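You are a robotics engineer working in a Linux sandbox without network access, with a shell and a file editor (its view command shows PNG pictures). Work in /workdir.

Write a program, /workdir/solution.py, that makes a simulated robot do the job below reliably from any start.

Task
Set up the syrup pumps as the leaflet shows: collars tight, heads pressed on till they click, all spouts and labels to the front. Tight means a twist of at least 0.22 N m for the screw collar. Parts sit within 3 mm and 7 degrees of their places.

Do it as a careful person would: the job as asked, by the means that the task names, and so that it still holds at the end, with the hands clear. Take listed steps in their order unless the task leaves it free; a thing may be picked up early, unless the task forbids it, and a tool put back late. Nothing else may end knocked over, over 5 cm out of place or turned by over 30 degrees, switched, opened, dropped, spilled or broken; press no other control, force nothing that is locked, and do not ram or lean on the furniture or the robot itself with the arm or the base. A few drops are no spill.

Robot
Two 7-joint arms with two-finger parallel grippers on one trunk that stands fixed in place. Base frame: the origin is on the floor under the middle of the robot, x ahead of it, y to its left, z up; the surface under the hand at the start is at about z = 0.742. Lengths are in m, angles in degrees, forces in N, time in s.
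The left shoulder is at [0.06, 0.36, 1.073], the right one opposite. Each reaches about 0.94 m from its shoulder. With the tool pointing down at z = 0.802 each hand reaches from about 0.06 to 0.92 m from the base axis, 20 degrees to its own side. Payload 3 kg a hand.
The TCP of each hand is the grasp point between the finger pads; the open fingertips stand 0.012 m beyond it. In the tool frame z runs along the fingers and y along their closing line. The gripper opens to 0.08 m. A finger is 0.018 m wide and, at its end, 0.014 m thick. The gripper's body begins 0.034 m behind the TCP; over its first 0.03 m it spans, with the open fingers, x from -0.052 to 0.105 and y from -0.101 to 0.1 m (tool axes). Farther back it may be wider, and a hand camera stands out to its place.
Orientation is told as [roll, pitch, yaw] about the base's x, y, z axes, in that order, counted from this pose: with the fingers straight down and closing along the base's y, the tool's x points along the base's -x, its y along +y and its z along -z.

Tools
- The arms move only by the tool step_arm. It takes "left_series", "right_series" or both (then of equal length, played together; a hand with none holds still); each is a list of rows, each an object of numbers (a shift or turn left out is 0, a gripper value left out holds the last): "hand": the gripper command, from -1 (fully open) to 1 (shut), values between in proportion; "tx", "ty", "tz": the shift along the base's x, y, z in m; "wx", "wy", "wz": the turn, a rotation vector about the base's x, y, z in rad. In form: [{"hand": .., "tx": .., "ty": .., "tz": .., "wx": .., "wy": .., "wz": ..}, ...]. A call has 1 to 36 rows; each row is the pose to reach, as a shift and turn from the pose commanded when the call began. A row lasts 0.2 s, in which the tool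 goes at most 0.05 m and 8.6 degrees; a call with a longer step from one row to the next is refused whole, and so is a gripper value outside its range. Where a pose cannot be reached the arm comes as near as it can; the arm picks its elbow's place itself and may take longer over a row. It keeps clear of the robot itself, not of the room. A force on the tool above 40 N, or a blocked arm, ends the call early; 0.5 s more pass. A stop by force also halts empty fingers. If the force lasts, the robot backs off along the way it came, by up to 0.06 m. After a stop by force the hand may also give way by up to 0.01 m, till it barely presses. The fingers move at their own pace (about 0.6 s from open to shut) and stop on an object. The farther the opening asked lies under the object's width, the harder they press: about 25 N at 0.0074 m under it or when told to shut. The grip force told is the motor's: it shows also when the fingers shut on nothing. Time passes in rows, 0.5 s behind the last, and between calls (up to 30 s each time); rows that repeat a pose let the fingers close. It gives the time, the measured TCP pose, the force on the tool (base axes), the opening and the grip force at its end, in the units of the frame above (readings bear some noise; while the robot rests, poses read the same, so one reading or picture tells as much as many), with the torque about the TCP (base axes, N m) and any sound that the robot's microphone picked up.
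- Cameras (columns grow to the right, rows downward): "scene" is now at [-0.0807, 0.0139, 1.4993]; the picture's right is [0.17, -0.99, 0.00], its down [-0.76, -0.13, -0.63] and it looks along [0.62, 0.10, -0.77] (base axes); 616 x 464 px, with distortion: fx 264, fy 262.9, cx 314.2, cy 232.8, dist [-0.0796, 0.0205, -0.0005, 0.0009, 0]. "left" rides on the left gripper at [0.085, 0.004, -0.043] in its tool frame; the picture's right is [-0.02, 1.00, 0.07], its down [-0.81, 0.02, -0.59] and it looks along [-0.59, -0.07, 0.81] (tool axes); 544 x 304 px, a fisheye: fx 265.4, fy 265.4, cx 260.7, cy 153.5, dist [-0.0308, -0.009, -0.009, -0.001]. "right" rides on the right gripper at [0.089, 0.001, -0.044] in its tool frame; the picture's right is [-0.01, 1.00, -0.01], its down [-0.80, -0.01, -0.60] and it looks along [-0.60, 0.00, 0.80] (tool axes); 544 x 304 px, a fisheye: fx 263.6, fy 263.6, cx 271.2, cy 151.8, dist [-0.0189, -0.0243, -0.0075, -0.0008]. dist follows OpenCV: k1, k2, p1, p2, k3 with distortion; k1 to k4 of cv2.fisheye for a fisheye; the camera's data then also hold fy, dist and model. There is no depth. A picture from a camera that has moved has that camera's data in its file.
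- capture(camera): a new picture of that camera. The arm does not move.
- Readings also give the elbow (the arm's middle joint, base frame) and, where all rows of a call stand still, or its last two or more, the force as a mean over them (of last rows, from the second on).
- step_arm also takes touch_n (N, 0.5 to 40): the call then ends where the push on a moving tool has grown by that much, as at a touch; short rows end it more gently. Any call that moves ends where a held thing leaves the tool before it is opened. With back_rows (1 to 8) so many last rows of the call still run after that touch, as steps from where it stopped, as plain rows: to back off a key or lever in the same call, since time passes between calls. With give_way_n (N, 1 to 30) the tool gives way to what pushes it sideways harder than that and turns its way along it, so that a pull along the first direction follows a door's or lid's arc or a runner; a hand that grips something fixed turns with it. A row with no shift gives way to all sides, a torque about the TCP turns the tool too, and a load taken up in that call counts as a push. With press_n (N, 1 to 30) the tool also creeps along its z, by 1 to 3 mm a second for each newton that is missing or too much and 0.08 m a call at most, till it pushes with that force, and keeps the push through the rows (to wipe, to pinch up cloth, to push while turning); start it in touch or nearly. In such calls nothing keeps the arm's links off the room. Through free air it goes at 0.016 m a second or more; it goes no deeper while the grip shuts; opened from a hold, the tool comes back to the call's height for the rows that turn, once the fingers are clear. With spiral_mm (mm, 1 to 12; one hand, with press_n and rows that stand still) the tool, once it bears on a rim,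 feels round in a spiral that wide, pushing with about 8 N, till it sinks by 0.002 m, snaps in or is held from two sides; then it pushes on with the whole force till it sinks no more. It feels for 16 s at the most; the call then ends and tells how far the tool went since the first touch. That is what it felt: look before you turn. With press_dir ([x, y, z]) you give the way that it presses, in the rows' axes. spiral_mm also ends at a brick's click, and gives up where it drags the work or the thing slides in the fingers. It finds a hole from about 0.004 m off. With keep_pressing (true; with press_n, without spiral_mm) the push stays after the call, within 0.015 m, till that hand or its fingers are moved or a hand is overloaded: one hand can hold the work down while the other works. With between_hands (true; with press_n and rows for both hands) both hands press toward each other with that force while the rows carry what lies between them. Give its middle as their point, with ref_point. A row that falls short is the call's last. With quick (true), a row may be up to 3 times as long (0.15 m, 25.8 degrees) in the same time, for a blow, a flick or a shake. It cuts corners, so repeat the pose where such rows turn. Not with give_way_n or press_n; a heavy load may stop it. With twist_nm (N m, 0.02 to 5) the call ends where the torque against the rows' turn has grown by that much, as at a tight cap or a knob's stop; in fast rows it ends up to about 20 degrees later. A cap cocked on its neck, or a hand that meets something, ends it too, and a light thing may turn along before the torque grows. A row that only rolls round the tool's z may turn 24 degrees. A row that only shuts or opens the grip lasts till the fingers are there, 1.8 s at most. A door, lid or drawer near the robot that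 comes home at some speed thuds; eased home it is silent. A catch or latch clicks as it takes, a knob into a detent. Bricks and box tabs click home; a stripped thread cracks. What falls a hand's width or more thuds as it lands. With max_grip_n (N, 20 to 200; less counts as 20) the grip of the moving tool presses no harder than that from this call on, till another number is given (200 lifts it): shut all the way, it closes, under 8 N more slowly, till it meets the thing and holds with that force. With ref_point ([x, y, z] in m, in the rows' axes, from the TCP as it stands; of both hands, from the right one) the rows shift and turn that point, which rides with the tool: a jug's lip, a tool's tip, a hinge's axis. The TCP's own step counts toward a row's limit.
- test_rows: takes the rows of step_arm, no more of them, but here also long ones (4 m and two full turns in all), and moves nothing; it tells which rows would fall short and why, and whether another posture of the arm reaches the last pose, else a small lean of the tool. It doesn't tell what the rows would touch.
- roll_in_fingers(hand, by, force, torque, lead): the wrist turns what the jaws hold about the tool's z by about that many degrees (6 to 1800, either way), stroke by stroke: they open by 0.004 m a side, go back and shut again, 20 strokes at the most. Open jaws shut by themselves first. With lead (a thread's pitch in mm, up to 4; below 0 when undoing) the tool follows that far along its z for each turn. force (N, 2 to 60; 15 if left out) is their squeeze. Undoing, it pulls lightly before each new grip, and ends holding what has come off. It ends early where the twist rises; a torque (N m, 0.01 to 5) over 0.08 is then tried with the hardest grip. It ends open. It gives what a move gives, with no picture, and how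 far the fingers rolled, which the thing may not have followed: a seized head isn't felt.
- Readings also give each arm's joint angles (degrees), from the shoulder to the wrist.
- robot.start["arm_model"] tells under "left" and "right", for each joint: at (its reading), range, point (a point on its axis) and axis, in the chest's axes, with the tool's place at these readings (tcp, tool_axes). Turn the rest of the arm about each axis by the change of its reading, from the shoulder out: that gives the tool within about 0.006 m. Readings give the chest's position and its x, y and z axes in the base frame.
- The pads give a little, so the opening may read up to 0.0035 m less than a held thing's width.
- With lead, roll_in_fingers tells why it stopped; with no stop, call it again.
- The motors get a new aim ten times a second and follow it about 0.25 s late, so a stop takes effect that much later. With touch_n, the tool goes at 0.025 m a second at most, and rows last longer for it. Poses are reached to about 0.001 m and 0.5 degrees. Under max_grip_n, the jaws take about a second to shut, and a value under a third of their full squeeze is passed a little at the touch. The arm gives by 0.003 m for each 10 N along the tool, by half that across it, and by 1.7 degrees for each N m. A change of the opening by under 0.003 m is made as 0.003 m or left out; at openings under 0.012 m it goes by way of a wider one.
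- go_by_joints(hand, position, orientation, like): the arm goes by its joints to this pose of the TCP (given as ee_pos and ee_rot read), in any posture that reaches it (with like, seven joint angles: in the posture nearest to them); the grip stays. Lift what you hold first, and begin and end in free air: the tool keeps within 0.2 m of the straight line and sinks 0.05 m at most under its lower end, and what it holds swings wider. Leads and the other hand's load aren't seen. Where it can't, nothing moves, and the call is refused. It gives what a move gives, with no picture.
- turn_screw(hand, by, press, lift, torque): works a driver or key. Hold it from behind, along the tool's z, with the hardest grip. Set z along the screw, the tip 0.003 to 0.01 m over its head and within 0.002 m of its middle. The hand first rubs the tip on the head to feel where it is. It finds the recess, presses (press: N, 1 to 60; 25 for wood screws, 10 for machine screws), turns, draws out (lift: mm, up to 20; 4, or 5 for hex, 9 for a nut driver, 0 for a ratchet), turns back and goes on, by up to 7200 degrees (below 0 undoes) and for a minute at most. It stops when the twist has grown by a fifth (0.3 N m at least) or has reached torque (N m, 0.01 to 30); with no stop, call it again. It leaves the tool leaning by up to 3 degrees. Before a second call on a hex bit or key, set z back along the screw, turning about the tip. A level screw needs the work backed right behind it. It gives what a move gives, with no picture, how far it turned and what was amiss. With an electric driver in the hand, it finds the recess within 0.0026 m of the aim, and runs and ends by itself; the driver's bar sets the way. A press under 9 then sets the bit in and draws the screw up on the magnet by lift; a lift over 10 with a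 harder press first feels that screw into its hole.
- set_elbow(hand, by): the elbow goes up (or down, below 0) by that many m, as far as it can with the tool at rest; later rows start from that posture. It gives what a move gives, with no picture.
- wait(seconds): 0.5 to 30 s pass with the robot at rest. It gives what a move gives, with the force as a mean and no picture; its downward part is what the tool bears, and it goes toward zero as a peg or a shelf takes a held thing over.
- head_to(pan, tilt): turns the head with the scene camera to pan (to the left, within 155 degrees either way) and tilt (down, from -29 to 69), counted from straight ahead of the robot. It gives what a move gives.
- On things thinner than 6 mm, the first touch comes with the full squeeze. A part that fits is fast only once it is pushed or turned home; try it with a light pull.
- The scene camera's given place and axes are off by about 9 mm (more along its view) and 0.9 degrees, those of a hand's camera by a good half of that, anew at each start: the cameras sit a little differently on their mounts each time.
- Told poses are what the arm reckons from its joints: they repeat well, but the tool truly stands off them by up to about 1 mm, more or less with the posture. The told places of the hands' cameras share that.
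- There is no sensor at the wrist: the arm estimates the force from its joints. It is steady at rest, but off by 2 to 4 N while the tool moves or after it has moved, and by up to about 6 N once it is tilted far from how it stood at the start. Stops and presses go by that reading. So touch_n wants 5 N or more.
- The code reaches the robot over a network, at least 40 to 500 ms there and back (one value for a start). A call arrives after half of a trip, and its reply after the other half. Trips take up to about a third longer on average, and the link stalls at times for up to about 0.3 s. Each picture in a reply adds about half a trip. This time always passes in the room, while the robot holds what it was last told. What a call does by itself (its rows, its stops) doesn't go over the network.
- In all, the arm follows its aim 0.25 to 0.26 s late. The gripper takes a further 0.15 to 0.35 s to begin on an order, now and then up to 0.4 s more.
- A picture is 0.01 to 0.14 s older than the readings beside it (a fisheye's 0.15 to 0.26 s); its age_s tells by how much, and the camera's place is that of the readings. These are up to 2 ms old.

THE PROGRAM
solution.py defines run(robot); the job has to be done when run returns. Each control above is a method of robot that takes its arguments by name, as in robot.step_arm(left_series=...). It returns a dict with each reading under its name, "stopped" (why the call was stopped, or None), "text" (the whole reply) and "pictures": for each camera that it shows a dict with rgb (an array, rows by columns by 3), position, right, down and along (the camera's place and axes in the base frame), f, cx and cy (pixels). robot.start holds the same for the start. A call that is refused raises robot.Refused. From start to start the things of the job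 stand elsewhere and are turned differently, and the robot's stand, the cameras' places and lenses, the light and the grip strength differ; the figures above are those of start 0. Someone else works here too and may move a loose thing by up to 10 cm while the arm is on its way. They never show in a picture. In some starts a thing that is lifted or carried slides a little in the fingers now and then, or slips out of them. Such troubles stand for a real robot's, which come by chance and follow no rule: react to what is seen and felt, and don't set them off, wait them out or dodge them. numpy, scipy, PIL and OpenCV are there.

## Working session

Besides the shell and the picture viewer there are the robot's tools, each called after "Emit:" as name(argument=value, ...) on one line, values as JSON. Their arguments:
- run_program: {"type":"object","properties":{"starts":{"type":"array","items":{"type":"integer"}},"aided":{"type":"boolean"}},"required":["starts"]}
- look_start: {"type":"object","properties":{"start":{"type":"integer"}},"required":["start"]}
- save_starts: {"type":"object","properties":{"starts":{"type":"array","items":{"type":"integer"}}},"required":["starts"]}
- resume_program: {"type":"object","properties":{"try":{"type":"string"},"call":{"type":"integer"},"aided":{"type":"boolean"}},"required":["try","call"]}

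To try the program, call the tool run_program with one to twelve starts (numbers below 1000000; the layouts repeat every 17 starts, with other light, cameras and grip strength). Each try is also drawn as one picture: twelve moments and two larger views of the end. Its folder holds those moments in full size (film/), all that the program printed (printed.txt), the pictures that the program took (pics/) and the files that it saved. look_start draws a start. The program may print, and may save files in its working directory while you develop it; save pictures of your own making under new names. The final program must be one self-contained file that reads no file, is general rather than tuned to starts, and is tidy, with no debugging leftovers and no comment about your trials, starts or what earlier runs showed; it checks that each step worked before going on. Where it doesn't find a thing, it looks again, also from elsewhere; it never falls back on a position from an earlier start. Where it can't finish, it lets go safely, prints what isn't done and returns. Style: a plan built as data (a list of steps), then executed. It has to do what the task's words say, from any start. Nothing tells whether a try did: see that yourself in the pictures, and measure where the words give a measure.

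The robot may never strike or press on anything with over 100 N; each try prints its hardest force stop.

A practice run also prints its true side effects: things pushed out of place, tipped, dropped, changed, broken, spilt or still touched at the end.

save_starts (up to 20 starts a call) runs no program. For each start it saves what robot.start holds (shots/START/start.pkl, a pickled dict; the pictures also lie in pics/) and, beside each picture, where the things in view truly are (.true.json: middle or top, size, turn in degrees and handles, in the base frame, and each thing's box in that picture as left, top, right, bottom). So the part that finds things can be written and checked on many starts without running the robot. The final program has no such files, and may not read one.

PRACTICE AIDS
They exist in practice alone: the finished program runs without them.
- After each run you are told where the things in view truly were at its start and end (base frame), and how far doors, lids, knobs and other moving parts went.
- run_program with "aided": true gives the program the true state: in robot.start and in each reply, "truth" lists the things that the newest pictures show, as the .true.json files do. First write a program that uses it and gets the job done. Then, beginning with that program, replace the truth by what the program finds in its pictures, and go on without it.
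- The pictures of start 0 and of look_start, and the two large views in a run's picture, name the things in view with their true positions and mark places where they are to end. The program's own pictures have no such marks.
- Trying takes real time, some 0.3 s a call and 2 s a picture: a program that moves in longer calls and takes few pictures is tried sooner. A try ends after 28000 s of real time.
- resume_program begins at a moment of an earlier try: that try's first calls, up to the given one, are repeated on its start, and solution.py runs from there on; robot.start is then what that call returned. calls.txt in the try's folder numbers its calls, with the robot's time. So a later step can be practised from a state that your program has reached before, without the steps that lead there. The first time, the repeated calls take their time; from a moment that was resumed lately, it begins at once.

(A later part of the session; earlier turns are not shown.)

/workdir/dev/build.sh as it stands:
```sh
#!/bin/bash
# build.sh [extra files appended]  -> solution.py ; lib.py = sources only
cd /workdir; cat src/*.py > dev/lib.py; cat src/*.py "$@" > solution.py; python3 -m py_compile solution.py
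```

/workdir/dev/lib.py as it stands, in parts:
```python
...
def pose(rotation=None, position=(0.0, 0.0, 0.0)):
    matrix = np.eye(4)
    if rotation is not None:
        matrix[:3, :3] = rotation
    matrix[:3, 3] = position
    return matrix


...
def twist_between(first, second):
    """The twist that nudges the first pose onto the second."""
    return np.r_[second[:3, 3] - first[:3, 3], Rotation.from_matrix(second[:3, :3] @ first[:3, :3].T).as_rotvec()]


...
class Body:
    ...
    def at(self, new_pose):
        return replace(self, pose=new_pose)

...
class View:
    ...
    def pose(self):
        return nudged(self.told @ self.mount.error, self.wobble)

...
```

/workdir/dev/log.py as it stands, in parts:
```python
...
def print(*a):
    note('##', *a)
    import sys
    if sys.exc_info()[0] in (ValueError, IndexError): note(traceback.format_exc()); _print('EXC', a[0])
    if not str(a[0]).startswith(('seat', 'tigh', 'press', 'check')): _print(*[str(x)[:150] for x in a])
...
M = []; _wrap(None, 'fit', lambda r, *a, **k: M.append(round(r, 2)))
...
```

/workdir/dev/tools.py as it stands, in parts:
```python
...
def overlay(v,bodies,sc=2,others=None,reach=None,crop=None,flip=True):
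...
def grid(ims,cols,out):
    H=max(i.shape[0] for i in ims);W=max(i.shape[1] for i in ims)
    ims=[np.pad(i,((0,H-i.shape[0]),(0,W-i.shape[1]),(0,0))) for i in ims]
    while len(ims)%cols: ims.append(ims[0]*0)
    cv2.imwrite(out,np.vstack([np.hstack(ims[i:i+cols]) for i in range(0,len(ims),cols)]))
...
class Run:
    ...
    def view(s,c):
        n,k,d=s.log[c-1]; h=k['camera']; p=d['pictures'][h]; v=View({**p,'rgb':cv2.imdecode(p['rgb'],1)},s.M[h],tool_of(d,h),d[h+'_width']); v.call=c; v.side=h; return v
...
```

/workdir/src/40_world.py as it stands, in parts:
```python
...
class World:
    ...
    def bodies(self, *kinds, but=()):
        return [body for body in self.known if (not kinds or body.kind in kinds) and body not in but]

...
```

```bash
cd /workdir && echo "LIMIT[1]=130" > tmp/lim.py && dev/build.sh dev/log.py tmp/lim.py && cat dev/tools.py dev/resume.py; nproc
```

```text
import sys,pickle,time,glob,json; sys.path.insert(0,'/workdir/dev')
import lib
FLAVOURS=("maple","berry","honey")
from lib import *
np.set_printoptions(suppress=True,linewidth=200)
def overlay(v,bodies,sc=2,others=None,reach=None,crop=None,flip=True):
    im=cv2.resize(np.clip(v.image,0,255).astype(np.uint8)[...,::-1],None,fx=sc,fy=sc,interpolation=cv2.INTER_CUBIC)
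    for b in bodies:
        e=visible_edges(b,v,[o for o in (others or bodies) if o is not b],b.kind in('rack','trough'),2000)
        for p in e.pixels: cv2.circle(im,tuple(np.int32(((p+.5)*sc-.5)*16)),10,(0,255,0),-1,cv2.LINE_AA,4)
        if reach:
            o,m=match_edges(b,v,e,reach)
            for p,w in zip(e.pixels+e.normals*o[:,None],m):
                if w>.3: cv2.circle(im,tuple(np.int32(((p+.5)*sc-.5)*16)),8,(0,0,255),-1,cv2.LINE_AA,4)
    if crop:
        c=v.project(bodies[0].middle)[0]*sc; im=cv2.getRectSubPix(im,(crop[0],crop[1]),(float(round(np.clip(c[0],0,im.shape[1]-1))),float(round(np.clip(c[1],0,im.shape[0]-1)))))
    return np.ascontiguousarray(im[::-1,::-1] if flip else im)
def grid(ims,cols,out):
    H=max(i.shape[0] for i in ims);W=max(i.shape[1] for i in ims)
    ims=[np.pad(i,((0,H-i.shape[0]),(0,W-i.shape[1]),(0,0))) for i in ims]
    while len(ims)%cols: ims.append(ims[0]*0)
    cv2.imwrite(out,np.vstack([np.hstack(ims[i:i+cols]) for i in range(0,len(ims),cols)]))
def truth_bodies(truth):
    s=[t['size'][0]/.22 for t in truth if 'trough' in t['name']]+[t['size'][2]/.155 for t in truth if 'stem' in t['name']][:1]; s=np.mean(s); out=[]
    for t in truth:
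        if t['name'].split()[-1] not in('trough','plate','bottle','stem','collar','head'): continue
        a,k=t['name'].split(); sh=shape_of(k); R=turn(Z,t['yaw']+(90 if k!='plate' else 90))
        b=Body(k,sh,shift(t['centre'])@R@shift(-s*sh.middle),s,COLOURS[k],a if a in FLAVOURS else None); b.tilt=t['tilt']; out.append(b)
    return out
def tool_of(r,h): return pose(Rotation.from_euler('xyz',r[h+'_ee_rot'],degrees=True).as_matrix(),r[h+'_ee_pos'])@DOWN
SURV=[34,35,36,20,21,22,23,24,25,26,27,28,29,30,31]
def load_survey(n):
    d=pickle.load(open(glob.glob(f'/workdir/runs/00[67]_start{n}/survey.pkl')[-1],'rb')); M={h:Mount() for h in SIDES}; V=[]
    for x in d[1:]:
        h=x['cam']; V.append(View(x['pic'],M[h],tool_of(x['read'],h),.08)); V[-1].side=h
    return V,M,d[0]['truth']
PAL=dict(vivid=(60,0,255),dark=(0,0,0),white=(255,255,255),wood=(0,170,0),table=(200,120,60))
def labels(v,flip=True):
    c=v.colours; im=sum(c[k][...,None]*np.array(PAL[k]) for k in PAL)+np.clip(1-sum(c[k] for k in PAL),0,1)[...,None]*128
    return np.clip(im,0,255).astype(np.uint8)[::-1,::-1]
def load_cal(n):
    V,M,T=load_survey(n); W=World(); W.scale,W.table,rp,m=pickle.load(open('/workdir/tmp/cals.pkl','rb'))[n]; W.table_slack=1e-6
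    for h in M: M[h].error,M[h].table_tint=m[h]; M[h].known=True
    W.known.append(replace(W.new_body('rack'),pose=rp)); return W,V,T
def best_views(b,V,k=1): return sorted([v for v in V if v.unhidden(b.to_base(b.shape.corners),[]).all()] or V,key=lambda v:np.linalg.norm(v.eye-b.middle))[:k]
from scipy.spatial import cKDTree
def paramfit(P,mk,inst,reaches,slack=LEVEL_SLACK,spacing=4.):
    """inst: (body, views, others)"""
    K=list(P); n=len(K); S=lambda P:Shape(mk(type('g',(),P)),spacing)
    for reach in reaches:
        sh=S(P); tree=cKDTree(sh.edge_points); D=[]
        for k in K:
            s2=S({**P,k:P[k]+.002}); dd,i=cKDTree(s2.edge_points).query(sh.edge_points); D.append(np.where(dd[:,None]<1e-5,(s2.edge_points[i]-sh.edge_points)/.002,0))
        D=np.array(D); N=n+6*len(inst); A=np.zeros((N,N)); g=np.zeros(N); A[range(n),range(n)]=.5; res=[]
        for j,(b,V,oth) in enumerate(inst):
            b.shape=sh; Db=b.scale*D@b.pose[:3,:3].T; wv=n+6*j+np.arange(6); wh=np.r_[np.arange(n),wv]; A[wv,wv]+=1/slack**2; ws=[]
            for v in V:
                e,o,w=edge_equations(b,v,oth,reach); idx=tree.query(b.to_model(e.points))[1]
                rows=np.column_stack([np.einsum('kni,ni->nk',Db[:,idx],e.gains),motion_rows(e,b.pose[:3,3])])
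                A[np.ix_(wh,wh)]+=.25*rows.T@(rows*w[:,None]); g[wh]+=.25*rows.T@(o*w); ws+=list(w)
            res.append(np.mean(ws))
        st=np.linalg.solve(A,g)
        for i,k in enumerate(K): P[k]+=st[i]
        for j,(b,V,oth) in enumerate(inst): b.pose=nudged(b.pose,st[n+6*j:][:6])
    print(np.round(res,2),{k:round(float(x),1) for k,x in P.items()})
def line_pose(bs,z):
    p=np.array(sorted([b.pose[:3,3] for b in bs],key=lambda c:c[1])); return shift((*(p[0]+p[-1])[:2]/2,z))@turn(Z,heading(p[-1]-p[0])-90)
def err(b,T):
    c=[t for t in T if t['name'].endswith(b.kind) and (not b.flavour or b.flavour in t['name'])]
    if not c: return None
    t=min(c,key=lambda t:np.linalg.norm(b.middle-t['centre'])); per={'trough':180,'stem':1e-9,'collar':1e-9}.get(b.kind,360)
    return np.r_[(b.middle-t['centre'])*1e3,(heading(-b.pose[:3,1])-t['yaw']+per/2)%per-per/2,angle_between(b.pose[:3,2],Z)-t['tilt']].round(1)
def load_found(n): return [Body(k,shape_of(k),p,s,COLOURS[k],f) for k,f,p,s in pickle.load(open(f'/workdir/tmp/found{n}.pkl','rb'))]
def crops(b,views,oth,size=95,sc=2,reach=None):
    ims=[]
    for v in views:
        p=np.clip(v.project(b.middle)[0],size/2-5,v.size-size/2+5).round()
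        for im in(overlay(v,[b] if reach else [],sc,oth,reach,flip=False),cv2.resize(labels(v)[::-1,::-1],None,fx=sc,fy=sc)): ims.append(cv2.getRectSubPix(im,(int(size*sc),)*2,tuple(map(float,p*sc))))
    return ims
class Run:
    """Run('014_start3'): .view(call) .world(i snap) .snaps .truth(call)"""
    def __init__(s,name):
        s.name=name; d=pickle.load(open(glob.glob(f'/workdir/runs/*{name}/log.pkl')[-1],'rb')); s.__dict__.update(log=d['log'],snaps=d['snaps'],start=d['start'],w=d['world'],homes=d.get('homes'))
        s.M={h:Mount(e,True,t) for h,(e,t) in d['mounts'].items()}; s.caps=[i+1 for i,l in enumerate(s.log) if l[0]=='capture']
        cur=dict(s.start)
        for l in s.log: cur.update(l[2]); l[2].update({k:v for k,v in cur.items() if k.startswith(('left_','right_'))})
    @lru_cache(40)
    def view(s,c):
        n,k,d=s.log[c-1]; h=k['camera']; p=d['pictures'][h]; v=View({**p,'rgb':cv2.imdecode(p['rgb'],1)},s.M[h],tool_of(d,h),d[h+'_width']); v.call=c; v.side=h; return v
    def truth(s,c): return s.log[c-1][2].get('truth')
    def at(s,c,tag=None):
        return s.state([x for x in s.snaps if x[0]<=c and tag in(None,x[1])][-1])
    def state(s,x):
        W=World(); W.table,W.scale,W.outline,W.bare=(*s.w,None)[:4]; W.table_slack=1e-6
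        W.known=[Body(k,shape_of(k),p,sc,COLOURS[k],f,*r) for k,f,p,sc,*r in x[2]]
        return W,(W.known[x[3]] if x[3] is not None else None),[s.view(i) for i in x[4]]
def fake_rig(r,W):
    class F: start=r.start; Refused=KeyError
    rig=Rig(F); rig.world=rig.planner.world=W
    for a,h in zip(rig.arms,r.homes): a.home=h; a.mount=r.M[a.side]
    return rig


# ---- development resume harness: tmp/resume.txt holds lines "run call steps"; the one whose arm poses match is revived
_logged_run = run
def run(robot):
    cur = dict(robot.start); best = None
    for line in open('/workdir/tmp/resume.txt'):
        name, call, steps = line.split(); d = pickle.load(open(f'/workdir/runs/{name}/log.pkl', 'rb')); r = dict(d['start'])
        for l in d['log'][:int(call)]: r.update(l[2])
        miss = sum(np.linalg.norm(np.subtract(r[h + '_ee_pos'], cur.get(h + '_ee_pos', r[h + '_ee_pos']))) for h in SIDES) + abs(r['t'] - cur['t']) / 1000
        if best is None or miss < best[0]: best = miss, d, int(call), int(steps), r, name
    _, d, call, steps, r, name = best; note('resumed', name, call)
    snap = [x for x in d['snaps'] if x[0] <= call][-1]
    class Robot:
        start = d['start']; Refused = robot.Refused
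        def __getattr__(s, n): return getattr(robot, n)
    def prepare(job):
        rig, W = job.rig, job.world; rig.link.readings.update(r); rig.link.call('wait', seconds=.5)
        W.table, W.scale, W.outline, W.bare = d['world']; W.table_slack = 1e-6
        W.known = [Body(k, shape_of(k), p, sc, COLOURS[k], f, *rest) for k, f, p, sc, *rest in snap[2]]
        for a, h in zip(rig.arms, d['homes']): a.aim = a.pose; a.home = h; a.mount.error, a.mount.table_tint = d['mounts'][a.side]; a.mount.known = True
        job.chosen = {k: W.known[i] for k, i in snap[5].items()}
        current = [l for l in open(f'/workdir/runs/{name}/log.txt') if ' STEP ' in l and int(l[1:l.index(']')]) <= call][-1]
        plan = make_plan(("maple", "berry", "honey")); first = [str(s) in current for s in plan].index(True)
        if snap[1] == 'recovered': job.part(plan[first].kind, plan[first].bay, plan[first].flavour).lost = True
        return plan[first:first + steps]
    Job.prepare = prepare
    _logged_run(Robot())
2
```

Emit:
run_program(starts=[206], aided=true)

```text
start 206: the program ran to its end; ended at 308 s after 135 calls; force stops 0; side effects: none; picture: runs/059_start206/film.png
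truly, at the start (base frame, m): drip trough middle [0.429, 0.032, 0.756], turned 100.0 degrees; maple plate middle [0.555, -0.253, 0.771], turned 101.0 degrees; maple bottle middle [0.338, 0.355, 0.808], turned -158.0 degrees; pump stem middle [0.778, -0.068, 0.833], turned -157.0 degrees; berry plate middle [0.568, -0.322, 0.771], turned -79.0 degrees; berry bottle middle [0.415, 0.232, 0.808], turned 152.0 degrees; pump stem middle [0.76, -0.126, 0.833], turned 141.0 degrees; honey plate middle [0.54, -0.174, 0.771], turned -79.0 degrees; honey bottle middle [0.347, 0.174, 0.808], turned -64.0 degrees; pump stem middle [0.742, -0.183, 0.833], turned -118.0 degrees; screw collar middle [0.453, -0.117, 0.757], turned -179.0 degrees; pump head middle [0.568, 0.465, 0.76], turned -127.0 degrees; screw collar middle [0.408, -0.2, 0.757], turned -125.0 degrees; pump head middle [0.628, 0.368, 0.771], turned 63.0 degrees; screw collar middle [0.429, -0.391, 0.757], turned 106.0 degrees; pump head middle [0.54, 0.309, 0.771], turned -119.0 degrees
truly, at the end (base frame, m): drip trough middle [0.494, 0.054, 0.763], turned 98.0 degrees; maple plate middle [0.526, 0.146, 0.772], turned -82.0 degrees; maple bottle middle [0.338, 0.355, 0.808], turned -158.0 degrees; pump stem middle [0.778, -0.068, 0.833], turned -157.0 degrees; berry plate middle [0.568, -0.322, 0.771], turned -79.0 degrees; berry bottle middle [0.415, 0.232, 0.808], turned 152.0 degrees; pump stem middle [0.76, -0.126, 0.833], turned 141.0 degrees; honey plate middle [0.54, -0.173, 0.771], turned -80.0 degrees; honey bottle middle [0.347, 0.174, 0.808], turned -64.0 degrees; pump stem middle [0.742, -0.183, 0.833], turned -118.0 degrees; screw collar middle [0.453, -0.117, 0.757], turned -179.0 degrees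; pump head middle [0.568, 0.465, 0.76], turned -127.0 degrees; screw collar middle [0.408, -0.2, 0.757], turned -125.0 degrees; pump head middle [0.628, 0.368, 0.771], turned 63.0 degrees; screw collar middle [0.429, -0.391, 0.757], turned 106.0 degrees; pump head middle [0.54, 0.309, 0.771], turned -119.0 degrees
Not done: seat the maple plate (bay 1); seat the berry plate (bay 2); seat the honey plate (bay 3); seat the maple bottle (bay 1); seat the berry bott
e RuntimeError('dev budget')
                                                     ^^^^^^^^^^^^^^^^^^^^^^^^^^^^^^^^
RuntimeError: dev budget
```

```bash
cd /workdir && cp tmp/solution_final_v1.py solution.py && d=$(ls -d runs/059*) && cut -c1-170 $d/log.txt | head -70
```

```text
[10] rack merits [np.float64(0.51), np.float64(0.19), np.float64(0.17), np.float64(0.17), np.float64(0.15), np.float64(0.15)]
[33] rack merit 0.48
[39]     step_arm left [0.4997 0.0125 0.7656] F [0.0, 0.9, 1.9] stopped in row 5 touch
[40] table 0.7469 [0.747] scale 1.029
[40]     rack [0.546 0.061 0.766] 
[40]     leaflet [0.837 0.285 0.885] 
[40]    berry bottle [0.415 0.231 0.808] err -0.2 -0.5 -0.1 yaw -90 tilt 0/0
[40]    honey bottle [0.347 0.173 0.808] err 0.0 -0.8 -0.1 yaw 90 tilt 0/0
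[40]    maple bottle [0.338 0.355 0.808] err 0.1 -0.3 -0.1 yaw -89 tilt 0/0
[40]     stand [ 0.759 -0.126  0.806] 
[40]     holder [ 0.554 -0.251  0.756] 
[40]     board [0.585 0.322 0.753] 
[40]     trough [0.43  0.032 0.757] err 0.6 -0.2 0.7 yaw 0 tilt 0/0
[40]    maple plate [ 0.555 -0.253  0.771] err 0.1 0.4 0.2 yaw 179 tilt 0/0
[40]    berry plate [ 0.568 -0.321  0.771] err 0.1 1.2 0.2 yaw -1 tilt 0/0
[40]    honey plate [ 0.54  -0.174  0.771] err -0.3 0.3 0.2 yaw -1 tilt 0/0
[40]     stem [ 0.741 -0.183  0.833] err -0.7 0.3 -0.0 yaw -0 tilt 0/0
[40]     stem [ 0.759 -0.125  0.833] err -0.9 0.9 -0.0 yaw 0 tilt 0/0
[40]     stem [ 0.777 -0.068  0.833] err -0.8 -0.2 -0.0 yaw -0 tilt 0/0
[40]     collar [ 0.454 -0.117  0.757] err 0.6 0.4 0.3 yaw -0 tilt 0/0
[40]     collar [ 0.43  -0.388  0.757] err 0.9 2.7 0.3 yaw 0 tilt 0/0
[40]     collar [ 0.409 -0.2    0.757] err 0.6 0.1 0.3 yaw -0 tilt 0/0
[40]     head [0.539 0.309 0.769] err -0.6 -0.5 -2.1 yaw 0 tilt 0/0
[40]     head [0.628 0.368 0.768] err -0.1 0.1 -3.5 yaw -0 tilt 2/0
[40]     head [0.567 0.464 0.761] err -0.8 -0.8 0.6 yaw -0 tilt 0/0
[44] STEP seat the trough (bay 2) t 142 cpu 83
[48]    confirm True 0.4 0.4 0.42 moved 0.9 0.0 err -0.4 -0.3 0.7 yaw 0 tilt 0/0
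[48]    legs [('left', 3, 2, 'lean', 0, [0.494, 0.054, 0.753])] True from [0.429 0.032 0.757]
[52]    confirm True 0.48 0.48 0.67 moved 0.0 0.2 err -0.4 -0.3 0.7 yaw 0 tilt 0/0
[57]    measure_load  0.67 0.68 0.41 max 0.68 moved 0.4 0.0 err 0.5 -1.0 0.3 yaw -0 tilt 0/0
[63]     step_arm left [0.4697 0.0501 0.774 ] F [0.0, 0.6, 2.3] stopped in row 6 touch
[63]    lowered [0.4 0.  0.9]
[71]    confirm True 0.4 0.34 0.36 moved 0.4 0.1 err 0.2 0.2 -0.5 yaw -0 tilt 0/0
[71] STEP seat the maple plate (bay 1) t 190 cpu 86
[75]    confirm True 0.73 0.74 0.75 moved 0.3 0.2 err -0.2 0.4 0.2 yaw 179 tilt 0/0
[82]    find_print  0.11 0.94 0.3 0.3 moved 0.0 180.0 err -0.2 0.4 0.2 yaw -1 tilt 0/0
[82]    legs [('right', 5, 2, 'lean', 0, [0.526, 0.146, 0.753])] True from [ 0.555 -0.253  0.771]
[88]    confirm False 0.45 0.63 0.6 moved 0.0 0.0 err -0.2 0.4 0.2 yaw -1 tilt 0/0
[88] ## seat the maple plate (bay 1): the plate is no longer where it was
[90]    recovered
[100]    remeasure True 0.28 0.42 0.49 moved 8.3 3.6 err 0.1 0.9 -8.1 yaw -2 tilt 4/0
[112]    find_print  0.5 0.04 0.3 0.3 moved 0.0 0.0 err 0.1 0.9 -8.1 yaw -2 tilt 4/0
[112]    legs [('right', 5, 2, 'lean', 0, [0.526, 0.146, 0.753])] True from [ 0.555 -0.252  0.763]
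[116]    confirm True 0.12 0.37 0.71 max 0.71 moved 0.4 0.1 err 0.5 1.0 -8.1 yaw -2 tilt 4/0
[121]    measure_load  0.49 0.58 0.59 max 0.59 moved 0.8 0.2 err -0.4 -0.5 -8.4 yaw -0 tilt 0/0
[127]    lowered [-0.2  0.3  6.5]
[135] ## Not done: seat the maple plate (bay 1); seat the berry plate (bay 2); seat the honey plate (bay 3); seat the maple bottle (bay 1); seat the berry bottle (bay 2);
[135] ## e RuntimeError('dev budget')
                                                     ^^^^^^^^^^^^^^^^^^^^^^^^^^^^^^^^
RuntimeError: dev budget

[135] Traceback (most recent call last):
  File "solution.py", line 2525, in run
    try: _run(robot)
         ~~~~^^^^^^^
  File "solution.py", line 2429, in run
    job.execute(undone)
    ~~~~~~~~~~~^^^^^^^^
  File "solution.py", line 2419, in execute
    if step in plan and not any(map(step.builds_on, plan[:plan.index(step)])) and self.carry_out(step):
                                                                                  ~~~~~~~~~~~~~~^^^^^^
  File "solution.py", line 2495, in _budgeted
    try: return _carry(s, step)
                ~~~~~~^^^^^^^^^
  File "solution.py", line 2458, in new
    r = old(*a, **k)
  File "solution.py", line 2402, in carry_out
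    if getattr(self, step.action)(step):
       ~~~~~~~~~~~~~~~~~~~~~~~~~~^^^^^^
  File "solution.py", line 2343, in seat
```

```bash
cd /workdir && dev/p <<'E'
r=Run('059_start206')
for h in r.M: print(h,(twist_between(pose(),r.M[h].error)*[1e3,1e3,1e3,57.3,57.3,57.3]).round(2), r.M[h].table_tint)
print([(c,r.log[c-1][1]['camera'],r.log[c-1][2][r.log[c-1][1]['camera']+'_width']) for c in r.caps if c<41])
W,b,V=r.at(88,'confirm')
ims=[]
for c in [c for c in r.caps if c<41 and r.log[c-1][1]['camera']=='right'][2:5]:
    v=r.view(c); ims.append(overlay(v,W.bodies('rack')+([v.pads] if v.pads else []),1.5,others=W.bodies('rack')))
ims.append(overlay(V[0],W.bodies('plate'),1.5))
grid(ims,2,'tmp/a.png')
E
cat src/40_world.py
```

```text
left [-1.38 -2.07  1.18  0.18 -0.45  0.37] [ 0.00113249 -0.03826904  4.584112  ]
right [ 4.61 -3.21 -2.55 -1.39  1.21  0.19] [-0.02907491 -0.0800693   4.780744  ]
[(3, 'left', 0.0799), (5, 'left', 0.0799), (8, 'right', 0.0799), (10, 'right', 0.0799), (13, 'left', 0.0799), (16, 'left', 0.0799), (19, 'left', 0.0799), (21, 'left', 0.0799), (23, 'left', 0.0799), (27, 'right', 0.0799), (29, 'right', 0.0799), (31, 'right', 0.0799), (33, 'right', 0.0799)]


# ---------------------------------------------------------------------------------------------- the work area

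NOMINAL_TABLE, NOMINAL_SCALE = 0.742, 0.97
WORK_AREA = np.array([(0.2, -0.62), (1.02, 0.8)])

# The things to find, with how many there are of each, in the order in which they are best told apart.
INVENTORY = {"bottle": 3, "stand": 1, "holder": 1, "board": 1, "trough": 1, "plate": 3, "stem": 3, "collar": 3,
             "head": 3}

# For each kind: the search grid (mm), the yaws to try, and the ways it can rest as (roll, pitch, mm above the table).
SEARCHES = {
    "rack foot": (8, range(-88, 92, 4), [(0, 0, 0)]),
    "leaflet foot": (8, range(-45, 48, 3), [(0, 0, 0)]),
    "stand": (8, range(-90, 90, 5), [(0, 0, 0)]),
    "holder": (5, range(-90, 90, 3), [(0, 0, 0)]),
    "board": (6, range(-90, 90, 5), [(0, 0, 0)]),
    "trough": (4, range(-90, 90, 3), [(0, 0, 0)]),
    "plate": (3, range(-90, 90, 10), [(0, 0, 5), (0, 90, 0), (0, 90, 15)]),
    "bottle": (6, range(0, 360, 10), [(0, 0, 0), (0, 90, 0)]),
    "stem": (4, range(0, 360, 6), [(0, 0, 6), (0, 83, 0), (0, 105, 0)]),
    "collar": (4, range(0, 180, 15), [(0, 0, 0), (0, 90, 0)]),
    "head": (3, range(0, 360, 5), [(0, 0, 0), (0, 0, 12), (0, 15, 0), (0, 15, 12), (0, -12, 12),
                                   (75, -7, 0), (-75, -7, 0), (180, 0, 0)]),
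}

# The heights of the print on the front face and of a plain patch beside it (mm), and the turns that change nothing
# but the print's place.
PRINTS = {"bottle": ((52, 80), (36, 44), [turn(Z, angle) for angle in (0, 90, 180, 270)]),
          "plate": ((21.5, 27.5), (31.5, 34.5), [pose(), turn(Z, 180), turn(X, 180), turn(Y, 180)])}

# The merits from which the rack and other things count as found in a search, and as confirmed by close views.
RACK_FOUND, FOUND, CONFIRMED = 0.38, 0.1, 0.22

# The share of a thing that has to show its colour, and the share of it that may look like the table.
COLOUR_SHARES = {"vivid": (0.08, 0.015), "white": (0.18, 0.14), "dark": (0.5, 0.015), "wood": (0.0, 0.05)}


class World:
    """What is known of the table and the things on it."""

    def __init__(self):
        self.table, self.table_slack, self.scale = NOMINAL_TABLE, 10 * MM, NOMINAL_SCALE
        self.outline = self.bare = None
        self.known = []

    def bodies(self, *kinds, but=()):
        return [body for body in self.known if (not kinds or body.kind in kinds) and body not in but]

    def new_body(self, kind):
        return Body(kind, shape_of(kind), shift(self.table * Z), self.scale, COLOURS[kind])

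    def resize(self, factor, rise):
        for body in self.known:
            body.scale *= factor
            body.pose = shift(((body.pose[2, 3] - self.table) * (factor - 1) + rise) * Z) @ body.pose
        self.scale *= factor
        self.table += rise

    def cloud(self, but=()):
        """Points all over the known things."""
        return np.vstack([np.empty((0, 3))] + [body.to_base(body.shape.cloud) for body in self.bodies(but=but)])

    def distance_field(self, but=()):
        """A function that tells how far points are from the table and from the things near them."""
        tree = KDTree(self.cloud(but)[::3])
        return lambda points: np.minimum(tree.query(points, distance_upper_bound=0.08)[0], points[..., 2] - self.table)

    def headroom(self, points, but=()):
        """How far each point lies above the height at which it can pass over everything near it."""
        def cells(places):
            return tuple(np.moveaxis((places[..., :2] / 0.01 + (50, 120)).astype(int).clip(0, 239), -1, 0))

        cloud = self.cloud(but)
        heights = np.full((240, 240), self.table + (0.125 if len(self.bodies("stem")) == 3 else 0.175))
        np.maximum.at(heights, cells(cloud), cloud[:, 2])
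        return points[..., 2] - ndimage.maximum_filter(heights, 7)[cells(points)] - 0.02

    def resting(self, body, roll, pitch, height):
        """The body's pose when it rests this way over the base's origin."""
        tipped = body.at(turn(Y, pitch) @ turn(X, roll))
        lowest = tipped.corners[:, 2].min()
        return shift((*-tipped.middle[:2], self.table + height * MM * body.scale - lowest)) @ tipped.pose

    def toppled(self, body):
        """The body once it has tipped onto the likeliest face on which it can lie on the table."""
        faces, down = body.shape.resting_faces, -body.pose[2, :3]
        tipped = body.turned(swing(faces[np.argmax(faces @ (*down, 10)), :3], down), body.shape.middle)
        return body.at(shift((self.table - tipped.corners[:, 2].min()) * Z) @ tipped.pose)

    def sunk(self, body):
        return body.corners[:, 2].min() < self.table - 4.5 * MM

    def settle(self, body, views, others):
        """As fit, for a roughly found thing at rest. It stands level or lies flat unless it clearly does not."""
        def overlap(trial):
            points = trial.to_base(trial.shape.cloud) + 2.5 * MM * Z
            return -min(other.distance(points).min(initial=0) for other in others)

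        if body.kind not in SEATS:
            return fit(body, views, others, LEVEL_SLACK, (20, 20, 14, *FAR))
        merits = {trial: fit(trial, views, others, LEVEL_SLACK, FAR[1:]) for trial in [body, *spout_turns(body)]}
        body.pose, level = max(merits, key=merits.get).pose, max(merits.values())
        tipped = body.at(body.pose)
        free = fit(tipped, views, others, FREE_SLACK, FAR[2:])
        before, after = body.corners[:, 2], tipped.corners[:, 2]
        changed = np.abs(after - before).max() > (6 * MM if after.min() < before.min() - 2.5 * MM else 4 * MM)
        clearly = free > level + 0.08 and (changed or level < 0.25) and overlap(tipped) < overlap(body) + 3 * MM
        if body.on_a_face and (self.sunk(tipped) or not clearly):
            return level
        flat, merits = self.toppled(tipped), {tipped: free}
        if flat.matches(tipped, 8 * MM):
            merits[flat] = fit(flat, views, others, LEVEL_SLACK, FAR[3:])
        best = flat if merits.get(flat, -1) > 0.65 * free and overlap(flat) < 1.5 * MM else tipped
        body.pose = best.pose
        return merits[best]

    def find_table(self, views):
        """Notes the outline of the table top, and points in the midst of its bare stretches."""
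        grid = np.stack(np.meshgrid(np.arange(0.1, 1.3, 0.01), np.arange(-0.8, 1.0, 0.01), [self.table]), -1)[:, :, 0]
        bare = ndimage.binary_opening(colour_volume(views, "table", [], grid) > 0.15, np.ones((5, 5)))
        patches = ndimage.label(bare)[0]
        large = (np.bincount(patches.ravel()) > 200)[patches] & bare
        if not large.any():
            raise Trouble("the table top is not in sight")
        self.outline = ConvexHull(grid[large, :2]).equations
        self.bare = grid[ndimage.distance_transform_edt(large) > 3]

    def inside_table(self, points, front=True):
        """How far each point lies within the table's edges, with or without the edge that faces the robot."""
        edges = self.outline[front | (self.outline[:, 0] > -0.7)]
        return -(points[..., :2] @ edges[:, :2].T + edges[:, 2]).max(-1)

    def off_the_walls(self, tools):
        """At which of the poses the hand and the wrist keep away from whatever stands round the table."""
        return self.inside_table(tip_and_wrist(tools), front=False).min(0) > 0.05

    def free_places(self, body):
        """Poses in which the body can be put down with room round it: upright, or lying as it does."""
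        cloud = self.cloud(but=[body])[::7]
        apart = np.linalg.norm(self.bare[:, None, :2] - cloud[:, :2], axis=2) - 0.06 * (cloud[:, 2] > self.table + 0.04)
        room = np.minimum(apart.min(1), self.inside_table(self.bare)) - body.shape.radius
        merit = np.minimum(room, 0.04) - 0.15 * np.linalg.norm(self.bare[:, :2] - (0.52, 0), axis=1)
        spots = []
        for point in self.bare[np.argsort(-merit)]:
            if len(spots) < 5 and all(np.linalg.norm(point - spot) > 0.07 for spot in spots):
                spots.append(point)
        rests = [self.resting(body, *SEARCHES[body.kind][2][body.kind == "stem"][:2], 0)]
        if body.pose[2, 2] < 0.8:
            rests.append(shift(body.middle * (-1, -1, 0)) @ self.toppled(body).pose)
        return [shift(spot * (1, 1, 0)) @ turn(Z, yaw) @ rest
                for spot in spots for yaw in range(0, 360, 30) for rest in rests]

    def candidates(self, kind, views, count, region=WORK_AREA, but=()):
        """The places on the table where the colours suggest a thing of this kind."""
        body, (cell, yaws, rests) = self.new_body(kind), SEARCHES[kind]
        rests = [self.resting(body, *rest) for rest in rests]
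        found = search(body, rests, yaws, views, self.bodies(but=but), region, cell * MM)
        chosen = []
        for trial in (body.at(place) for _, place in found):
            crowd = sum(gap_between(trial.pose, other.pose)[0] < 0.03 for other in chosen)
            if len(chosen) < count and crowd < min(len(rests), 4) and self.inside_table(trial.middle) > -0.01:
                chosen.append(trial)
        return with_look_alikes(chosen)

    def leaning_places(self, kind, views, region, but=()):
        """The places where the views suggest a thing of this kind that need not rest flat."""
        others, corners = self.bodies(but=but), np.column_stack([region, self.table + np.array([-0.002, 0.2])])
        trials = with_look_alikes(tumbled(self.new_body(kind), views, others, *corners))
        for trial in trials:
            fit(trial, nearest_views(views, trial, others), others, 2 * FREE_SLACK, FAR)
            if kind in ("plate", "collar") and trial.pose[2, 2] < 0:
                trial.pose = trial.turned(turn(X, 180), trial.shape.middle).pose
        return [trial for trial in trials if not self.sunk(trial)]

    def stock_places(self, kind, views, but=()):
        """The places in the stem stand or the plate holder where a thing of this kind may be."""
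        body = self.new_body(kind)
        if kind == "stem":
            return [body.at(stand.pose @ shift(np.array([0, y, STAND_FOOT]) * MM * self.scale))
                    for stand in self.bodies("stand") for y in (-STAND_PITCH, 0, STAND_PITCH)]
        places = [holder.pose @ shift(np.array([0, y, HOLDER_FOOT]) * MM * self.scale)
                  for holder in self.bodies("holder") for y in range(-152, 153, 8)]
        if kind != "plate" or not places:
            return []
        scores = colour_contrast(body, places, views, self.bodies(but=but))
        return [body.at(places[i]) for i in np.flatnonzero(scores > 0.4 * scores.max())]

    def seat_pose(self, kind, base, bay):
        """Where a part belongs: upright on its base, and turned like the rack."""
        seat, rack = SEATS[kind], self.bodies("rack")[0]
        y = BAYS[bay] if base.kind == "rack" else 0.0
        point = base.to_base(np.array([seat.x, y, seat.z]) * MM)
        if base.kind == "stem":
            point[:2] = base.to_base(SEATS["head"].z * MM * Z)[:2]
        return pose(rack.pose[:3, :3], point)

    def seat_places(self, kind, but=()):
        """The seats into which a part of this kind may have fallen."""
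        bases = self.bodies(SEATS[kind].base, but=but) if kind in SEATS else []
        return [self.new_body(kind).at(self.seat_pose(kind, base, bay))
                for base in bases for bay in range(3 if base.kind == "rack" else 1)]

    def best_of(self, trials, views, count=1, but=()):
        """Fits the trials to the views and returns the best ones that don't overlap anything."""
        others, merits, chosen = self.bodies(but=but), {}, []
        for trial in trials:
            near = nearest_views(views, trial, others)
            edges = self.settle(trial, near, others) * (1 if trial.on_a_face else 0.85)
            merits[trial] = edges * np.sqrt(max(colour_contrast(trial, [trial.pose], near, others)[0], 0))
        for trial in sorted(trials, key=merits.get, reverse=True):
            inner = probe_points(trial, 6 * MM)[0]
            if (merits[trial] > max([FOUND] + [0.5 * merits[best] for best in chosen]) and not self.sunk(trial)
                    and all(np.mean(other.distance(inner) < -2 * MM) < 0.2 for other in others
                            if (trial.kind, other.kind) != ("stem", "bottle") or trial.pose[2, 2] < 0.9)
                    and all(np.mean(other.distance(inner) < 2 * MM) < 0.2 for other in chosen)):
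                chosen.append(trial)
        return chosen[:count]

    def gather(self, kind, views):
        """Adds those things of this kind that are not known yet, as far as the views show them; the stock first."""
        for in_stock in np.repeat((True, False), INVENTORY[kind]):
            missing = INVENTORY[kind] - len(self.bodies(kind))
            if missing:
                trials = self.stock_places(kind, views) if in_stock else self.candidates(kind, views, 6 + 4 * missing)
                self.known += self.best_of(trials, views, missing)

    def start_from(self, rack, views):
        """Calibrates from scratch on this guess of the rack's place; returns how well the views then agree."""
        self.table, self.scale, self.known = rack.pose[2, 3], rack.scale, [rack.at(rack.pose)]
        for view in views:
            view.wobble, view.mount.error = np.zeros(6), pose()
        calibrate(self, views, self.known, (20, 14, 10, 7, 5, 4, 3))
        return fit(self.known[0], views, [], STILL_SLACK, (3, 3))

    def find_rack(self, views):
        """Forgets all things and looks for the rack."""
        self.table, self.table_slack, self.scale, self.known = NOMINAL_TABLE, 10 * MM, NOMINAL_SCALE, []
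        learn_table_tint(views, self.table)
        self.find_table(views)
        offsets = [shift(np.array([x, y, 0]) * MM) @ turn(Z, yaw)
                   for x in (-28, 0, 28) for y in (-28, 0, 28) for yaw in (-8, 8, 180)]
        guesses = [self.new_body("rack").at(foot.pose @ offset)
                   for foot in self.candidates("rack foot", views, 5) for offset in offsets]
        merits = {rack: self.start_from(rack, views) for rack in guesses}
        if not merits or self.start_from(max(merits, key=merits.get), views) < RACK_FOUND:
            raise Trouble("the rack is not in sight")

    def find_leaflet(self, views):
        """Looks for the leaflet anew. It stands behind the rack and has a size of its own."""
        others = self.bodies(but=self.bodies("leaflet"))
        region = np.array([(self.bodies("rack")[0].pose[0, 3] + 0.05, -0.3), (1.15, 0.8)])
        trials = [replace(self.new_body("leaflet"), pose=foot.pose, scale=scale)
                  for foot in self.candidates("leaflet foot", views, 3, region, self.bodies("leaflet"))
                  for scale in np.arange(0.88, 1.14, 0.04)]
        merits = [fit(trial, nearest_views(views, trial, others), others, 4 * LEVEL_SLACK, (24, 24, 16, 16, 10, 8))
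                  for trial in trials]
        if trials and max(merits) > 0.5:
            self.known = others + [trials[np.argmax(merits)]]

    def tint_of(self, body, views, but=()):
        points, others = probe_points(body, 6 * MM, 200)[0], self.bodies(but=[body, *but])
        logs = np.vstack([colour_logs(view.sample(view.image, view.project(points)[0]))[view.unhidden(points, others)]
                          - view.mount.table_tint for view in nearest_views(views, body, others)])
        strongest = np.argsort(np.linalg.norm(logs[:, :2], axis=1))[len(logs) * 2 // 5:]
        return np.median(logs[strongest], axis=0) if len(logs) else np.zeros(3)

    def tell_flavours(self, three, views):
        for body in three:
            body.tint = self.tint_of(body, views)
        for body, flavour in zip(three, flavours_of([body.tint for body in three])):
            body.flavour = flavour

    def find_again(self, part, views, radius):
        """Looks for the part round its last place, and for whatever else is gone there; returns if it is found."""
        region = np.clip([part.middle[:2] - radius, part.middle[:2] + radius], *WORK_AREA)

        def within(body):
            return np.all(body.middle[:2] == np.clip(body.middle[:2], *region))

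        gone = [body for body in filter(within, self.bodies(*INVENTORY, but=[part]))
                if not body.fast and seems_gone(body, views, self.bodies(but=[body]), lenient=True)]
        queue, found = sorted([part, *gone], key=lambda body: body.kind in SEATS), {}
        while queue:
            body, kind = queue[0], queue[0].kind
            trials = list(filter(within, [body.at(body.pose), *self.seat_places(kind, queue)]))
            trials += self.stock_places(kind, views, queue) + self.candidates(kind, views, 12, region, queue)
            count = sum(other.kind == kind for other in queue)
            best = self.best_of(trials, views, count, queue)
            trials = [new for new in self.leaning_places(kind, views, region, queue) if not any(map(new.matches, best))]
            found[body] = self.best_of(best + trials, views, count, queue)
            if body.tint is not None:
                found[body].sort(key=lambda trial: np.linalg.norm(self.tint_of(trial, views, queue) - body.tint))
            if found[body]:
                body.pose, body.lost = found[body][0].pose, False
            queue.pop(0).steady = False
        return bool(found[part])

    def open_points(self, body):
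        """Points on the body that no other thing encloses."""
        points = body.to_base(body.shape.cloud[::len(body.shape.cloud) // 60])
        free = np.min([other.distance(points) for other in self.bodies(but=[body])], axis=0) > 0
        return points[free] if free.sum() > 3 else points

    def confirm(self, body, views):
        """Whether the views show the body where it is thought to be; if so, they refine its pose a little."""
        others, still, moved = self.bodies(but=[body]), body.at(body.pose), body.at(body.pose)
        merit, single = fit(still, views, others, STILL_SLACK, NEAR), len(views) == 1
        if merit < CONFIRMED / (1 + single) or seems_gone(still, views, others, lenient=single):
            return False
        if self.settle(moved, views, others) > merit + 0.15 and not still.matches(moved, 7 * MM):
            return False
        body.pose = still.pose
        return True

    def remeasure(self, body, views, lenient=False):
        """Fits a body that may have moved or tipped by a little; returns whether the views show it."""
        def shown(merit):
            return merit > CONFIRMED and not seems_gone(seen, views, others, lenient)

        others, seen = self.bodies(but=[body]), body.at(body.pose)
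        body.steady = shown(self.settle(seen, views, others))
        if not body.steady:
            seen.pose = body.pose
            body.steady = shown(fit(seen, views, others, FREE_SLACK, (24, 20, *FAR)) - (0 if body.fast else 0.15))
        if body.steady:
            body.pose = seen.pose
        return body.steady


def spout_turns(body):
    """An upright head turned a little each way: its thin spout may else be fitted to the wrong edges."""
    upright_head = body.kind == "head" and body.pose[2, 2] > 0.99
    return [body.at(nudged(body.pose, np.r_[0, 0, 0, angle * Z])) for angle in (-0.12, 0.12) if upright_head]


def seems_gone(body, views, others, lenient):
    """Whether the body's place shows too little of its colour or too much bare table; lenient allows for glare."""
    points, (least, bare) = probe_points(body, 6 * MM, 400)[0], COLOUR_SHARES[body.colour]
    if lenient:
        least, bare = 0.6 * least, bare + 0.11
    sights = [(view, view.project(points)[0], view.unhidden(points, others)) for view in views]
    own, table = (np.concatenate([view.sample(view.colours[colour], pixels)[seen] for view, pixels, seen in sights])
                  for colour in (body.colour, "table"))
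    return own.sum() < least * (len(own) - 30) or table.sum() > bare * max(len(table), 200)


def faces_of(body):
    """The body turned in each way that changes nothing but the place of its print."""
    return [body.turned(rotation, body.shape.middle) for rotation in PRINTS[body.kind][2]]


def print_patches(body):
    """Grids of points on the body's print, and on a plain patch of the same face."""
    grids = [np.meshgrid(body.shape.low[0] / MM, np.linspace(-17, 17, 68), np.linspace(*heights, 6))
             for heights in PRINTS[body.kind][:2]]
    return body.to_base(np.moveaxis(grids, 1, -1)[:, :, 0] * MM)


def label_score(view, colours, seen):
    """A label is paler than the bottle beside it."""
    vivid = np.linalg.norm((colour_logs(colours) - view.mount.table_tint)[..., :2] - 0.1, axis=-1)
    printed, plain = np.average(vivid, (1, 2), seen)
    return rises(printed / plain, 1, 0.5)


def lettering_score(colours):
    """Letters show as stripes along their line."""
    line = np.log(colours[0, ..., 2] + 20).mean(1)
    fine, coarse = (ndimage.gaussian_filter1d(line, blur, mode="nearest") for blur in (1.5, 6))
    return rises(np.std(fine - coarse), 0.015, 0.042)


def print_score(body, views, others):
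    """How surely the print is where the model has it (0 to 1); unseen, it is less likely to be upside down."""
    points, weight = print_patches(body), 0.2
    total = weight * (0.5 if body.pose[2, 2] > -0.5 else 0.3)
    for view in views:
        sight = view.eye - points[0].mean((0, 1))
        clarity = (-unit(sight) @ body.pose[:3, 0] - 0.38) / np.linalg.norm(sight)
        if clarity > 0:
            seen = view.unhidden(points.reshape(-1, 3), others, 1.5 * MM).reshape(points.shape[:-1])
            if seen.mean((1, 2)).min() > (0.9 if body.kind == "plate" else 0.6):
                colours = view.sample(view.image, view.project(points)[0])
                score = lettering_score(colours) if body.kind == "plate" else label_score(view, colours, seen)
                total, weight = total + clarity * score, weight + clarity
    return total / weight


def flavours_of(tints, margin=0.0):
    """Berry is the reddest of three tints, and honey the yellower and brighter of the other two.

    Returns None if they don't differ by the margin."""
    red, yellow = np.dot(tints, (1, -1, 0)), np.dot(tints, (-1, 0.5, 0.75))
    berry = np.argmax(red)
    maple, honey = (i for i in np.argsort(yellow) if i != berry)
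    if min(red[berry] - red[maple], red[berry] - red[honey], yellow[honey] - yellow[maple]) < margin:
        return None
    names = {berry: "berry", maple: "maple", honey: "honey"}
    return [names[i] for i in range(3)]


def leaflet_panel(leaflet, rows=60, columns=160):
    """A grid of points over the leaflet's last panel, which shows the station from above."""
    across, up = np.meshgrid(np.linspace(24, -230, columns), np.linspace(0.32, 0.01, rows))
    return leaflet.to_base(np.stack([144 * up, across, 265 * up], -1) * MM)


def read_leaflet(leaflet, view):
    """The flavours from left to right, or None if the drawing does not show clearly."""
    logs = colour_logs(view.sample(view.image, view.project(leaflet_panel(leaflet))[0]))
    logs -= np.median(logs[logs[..., 2] > np.percentile(logs[..., 2], 70)], axis=0)
    patches, _ = ndimage.label(ndimage.binary_opening(logs[..., 2] < -0.3, np.ones((5, 5))))
    ink = patches == 1 + np.bincount(patches[15:-15, 45:-45].ravel(), minlength=2)[1:].argmax()
    rows, columns = np.flatnonzero(ink.sum(1) > 36), np.flatnonzero(ink.sum(0) > 24)
    if ink[:, [0, -1]].any() or not (35 < len(rows) < 58 and 62 < len(columns) < 90):
        return None
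    bottles = logs[rows[len(rows) // 12:len(rows) * 5 // 12]][:, columns[5:-5]]
    tints = []
    for bottle in np.array_split(bottles, 3, axis=1):
        strength = np.linalg.norm(bottle[..., :2], axis=-1) * np.exp(bottle[..., 2])
        tints.append(bottle[strength >= np.percentile(strength, 80)].mean(0))
    return flavours_of(tints, margin=0.25)
```

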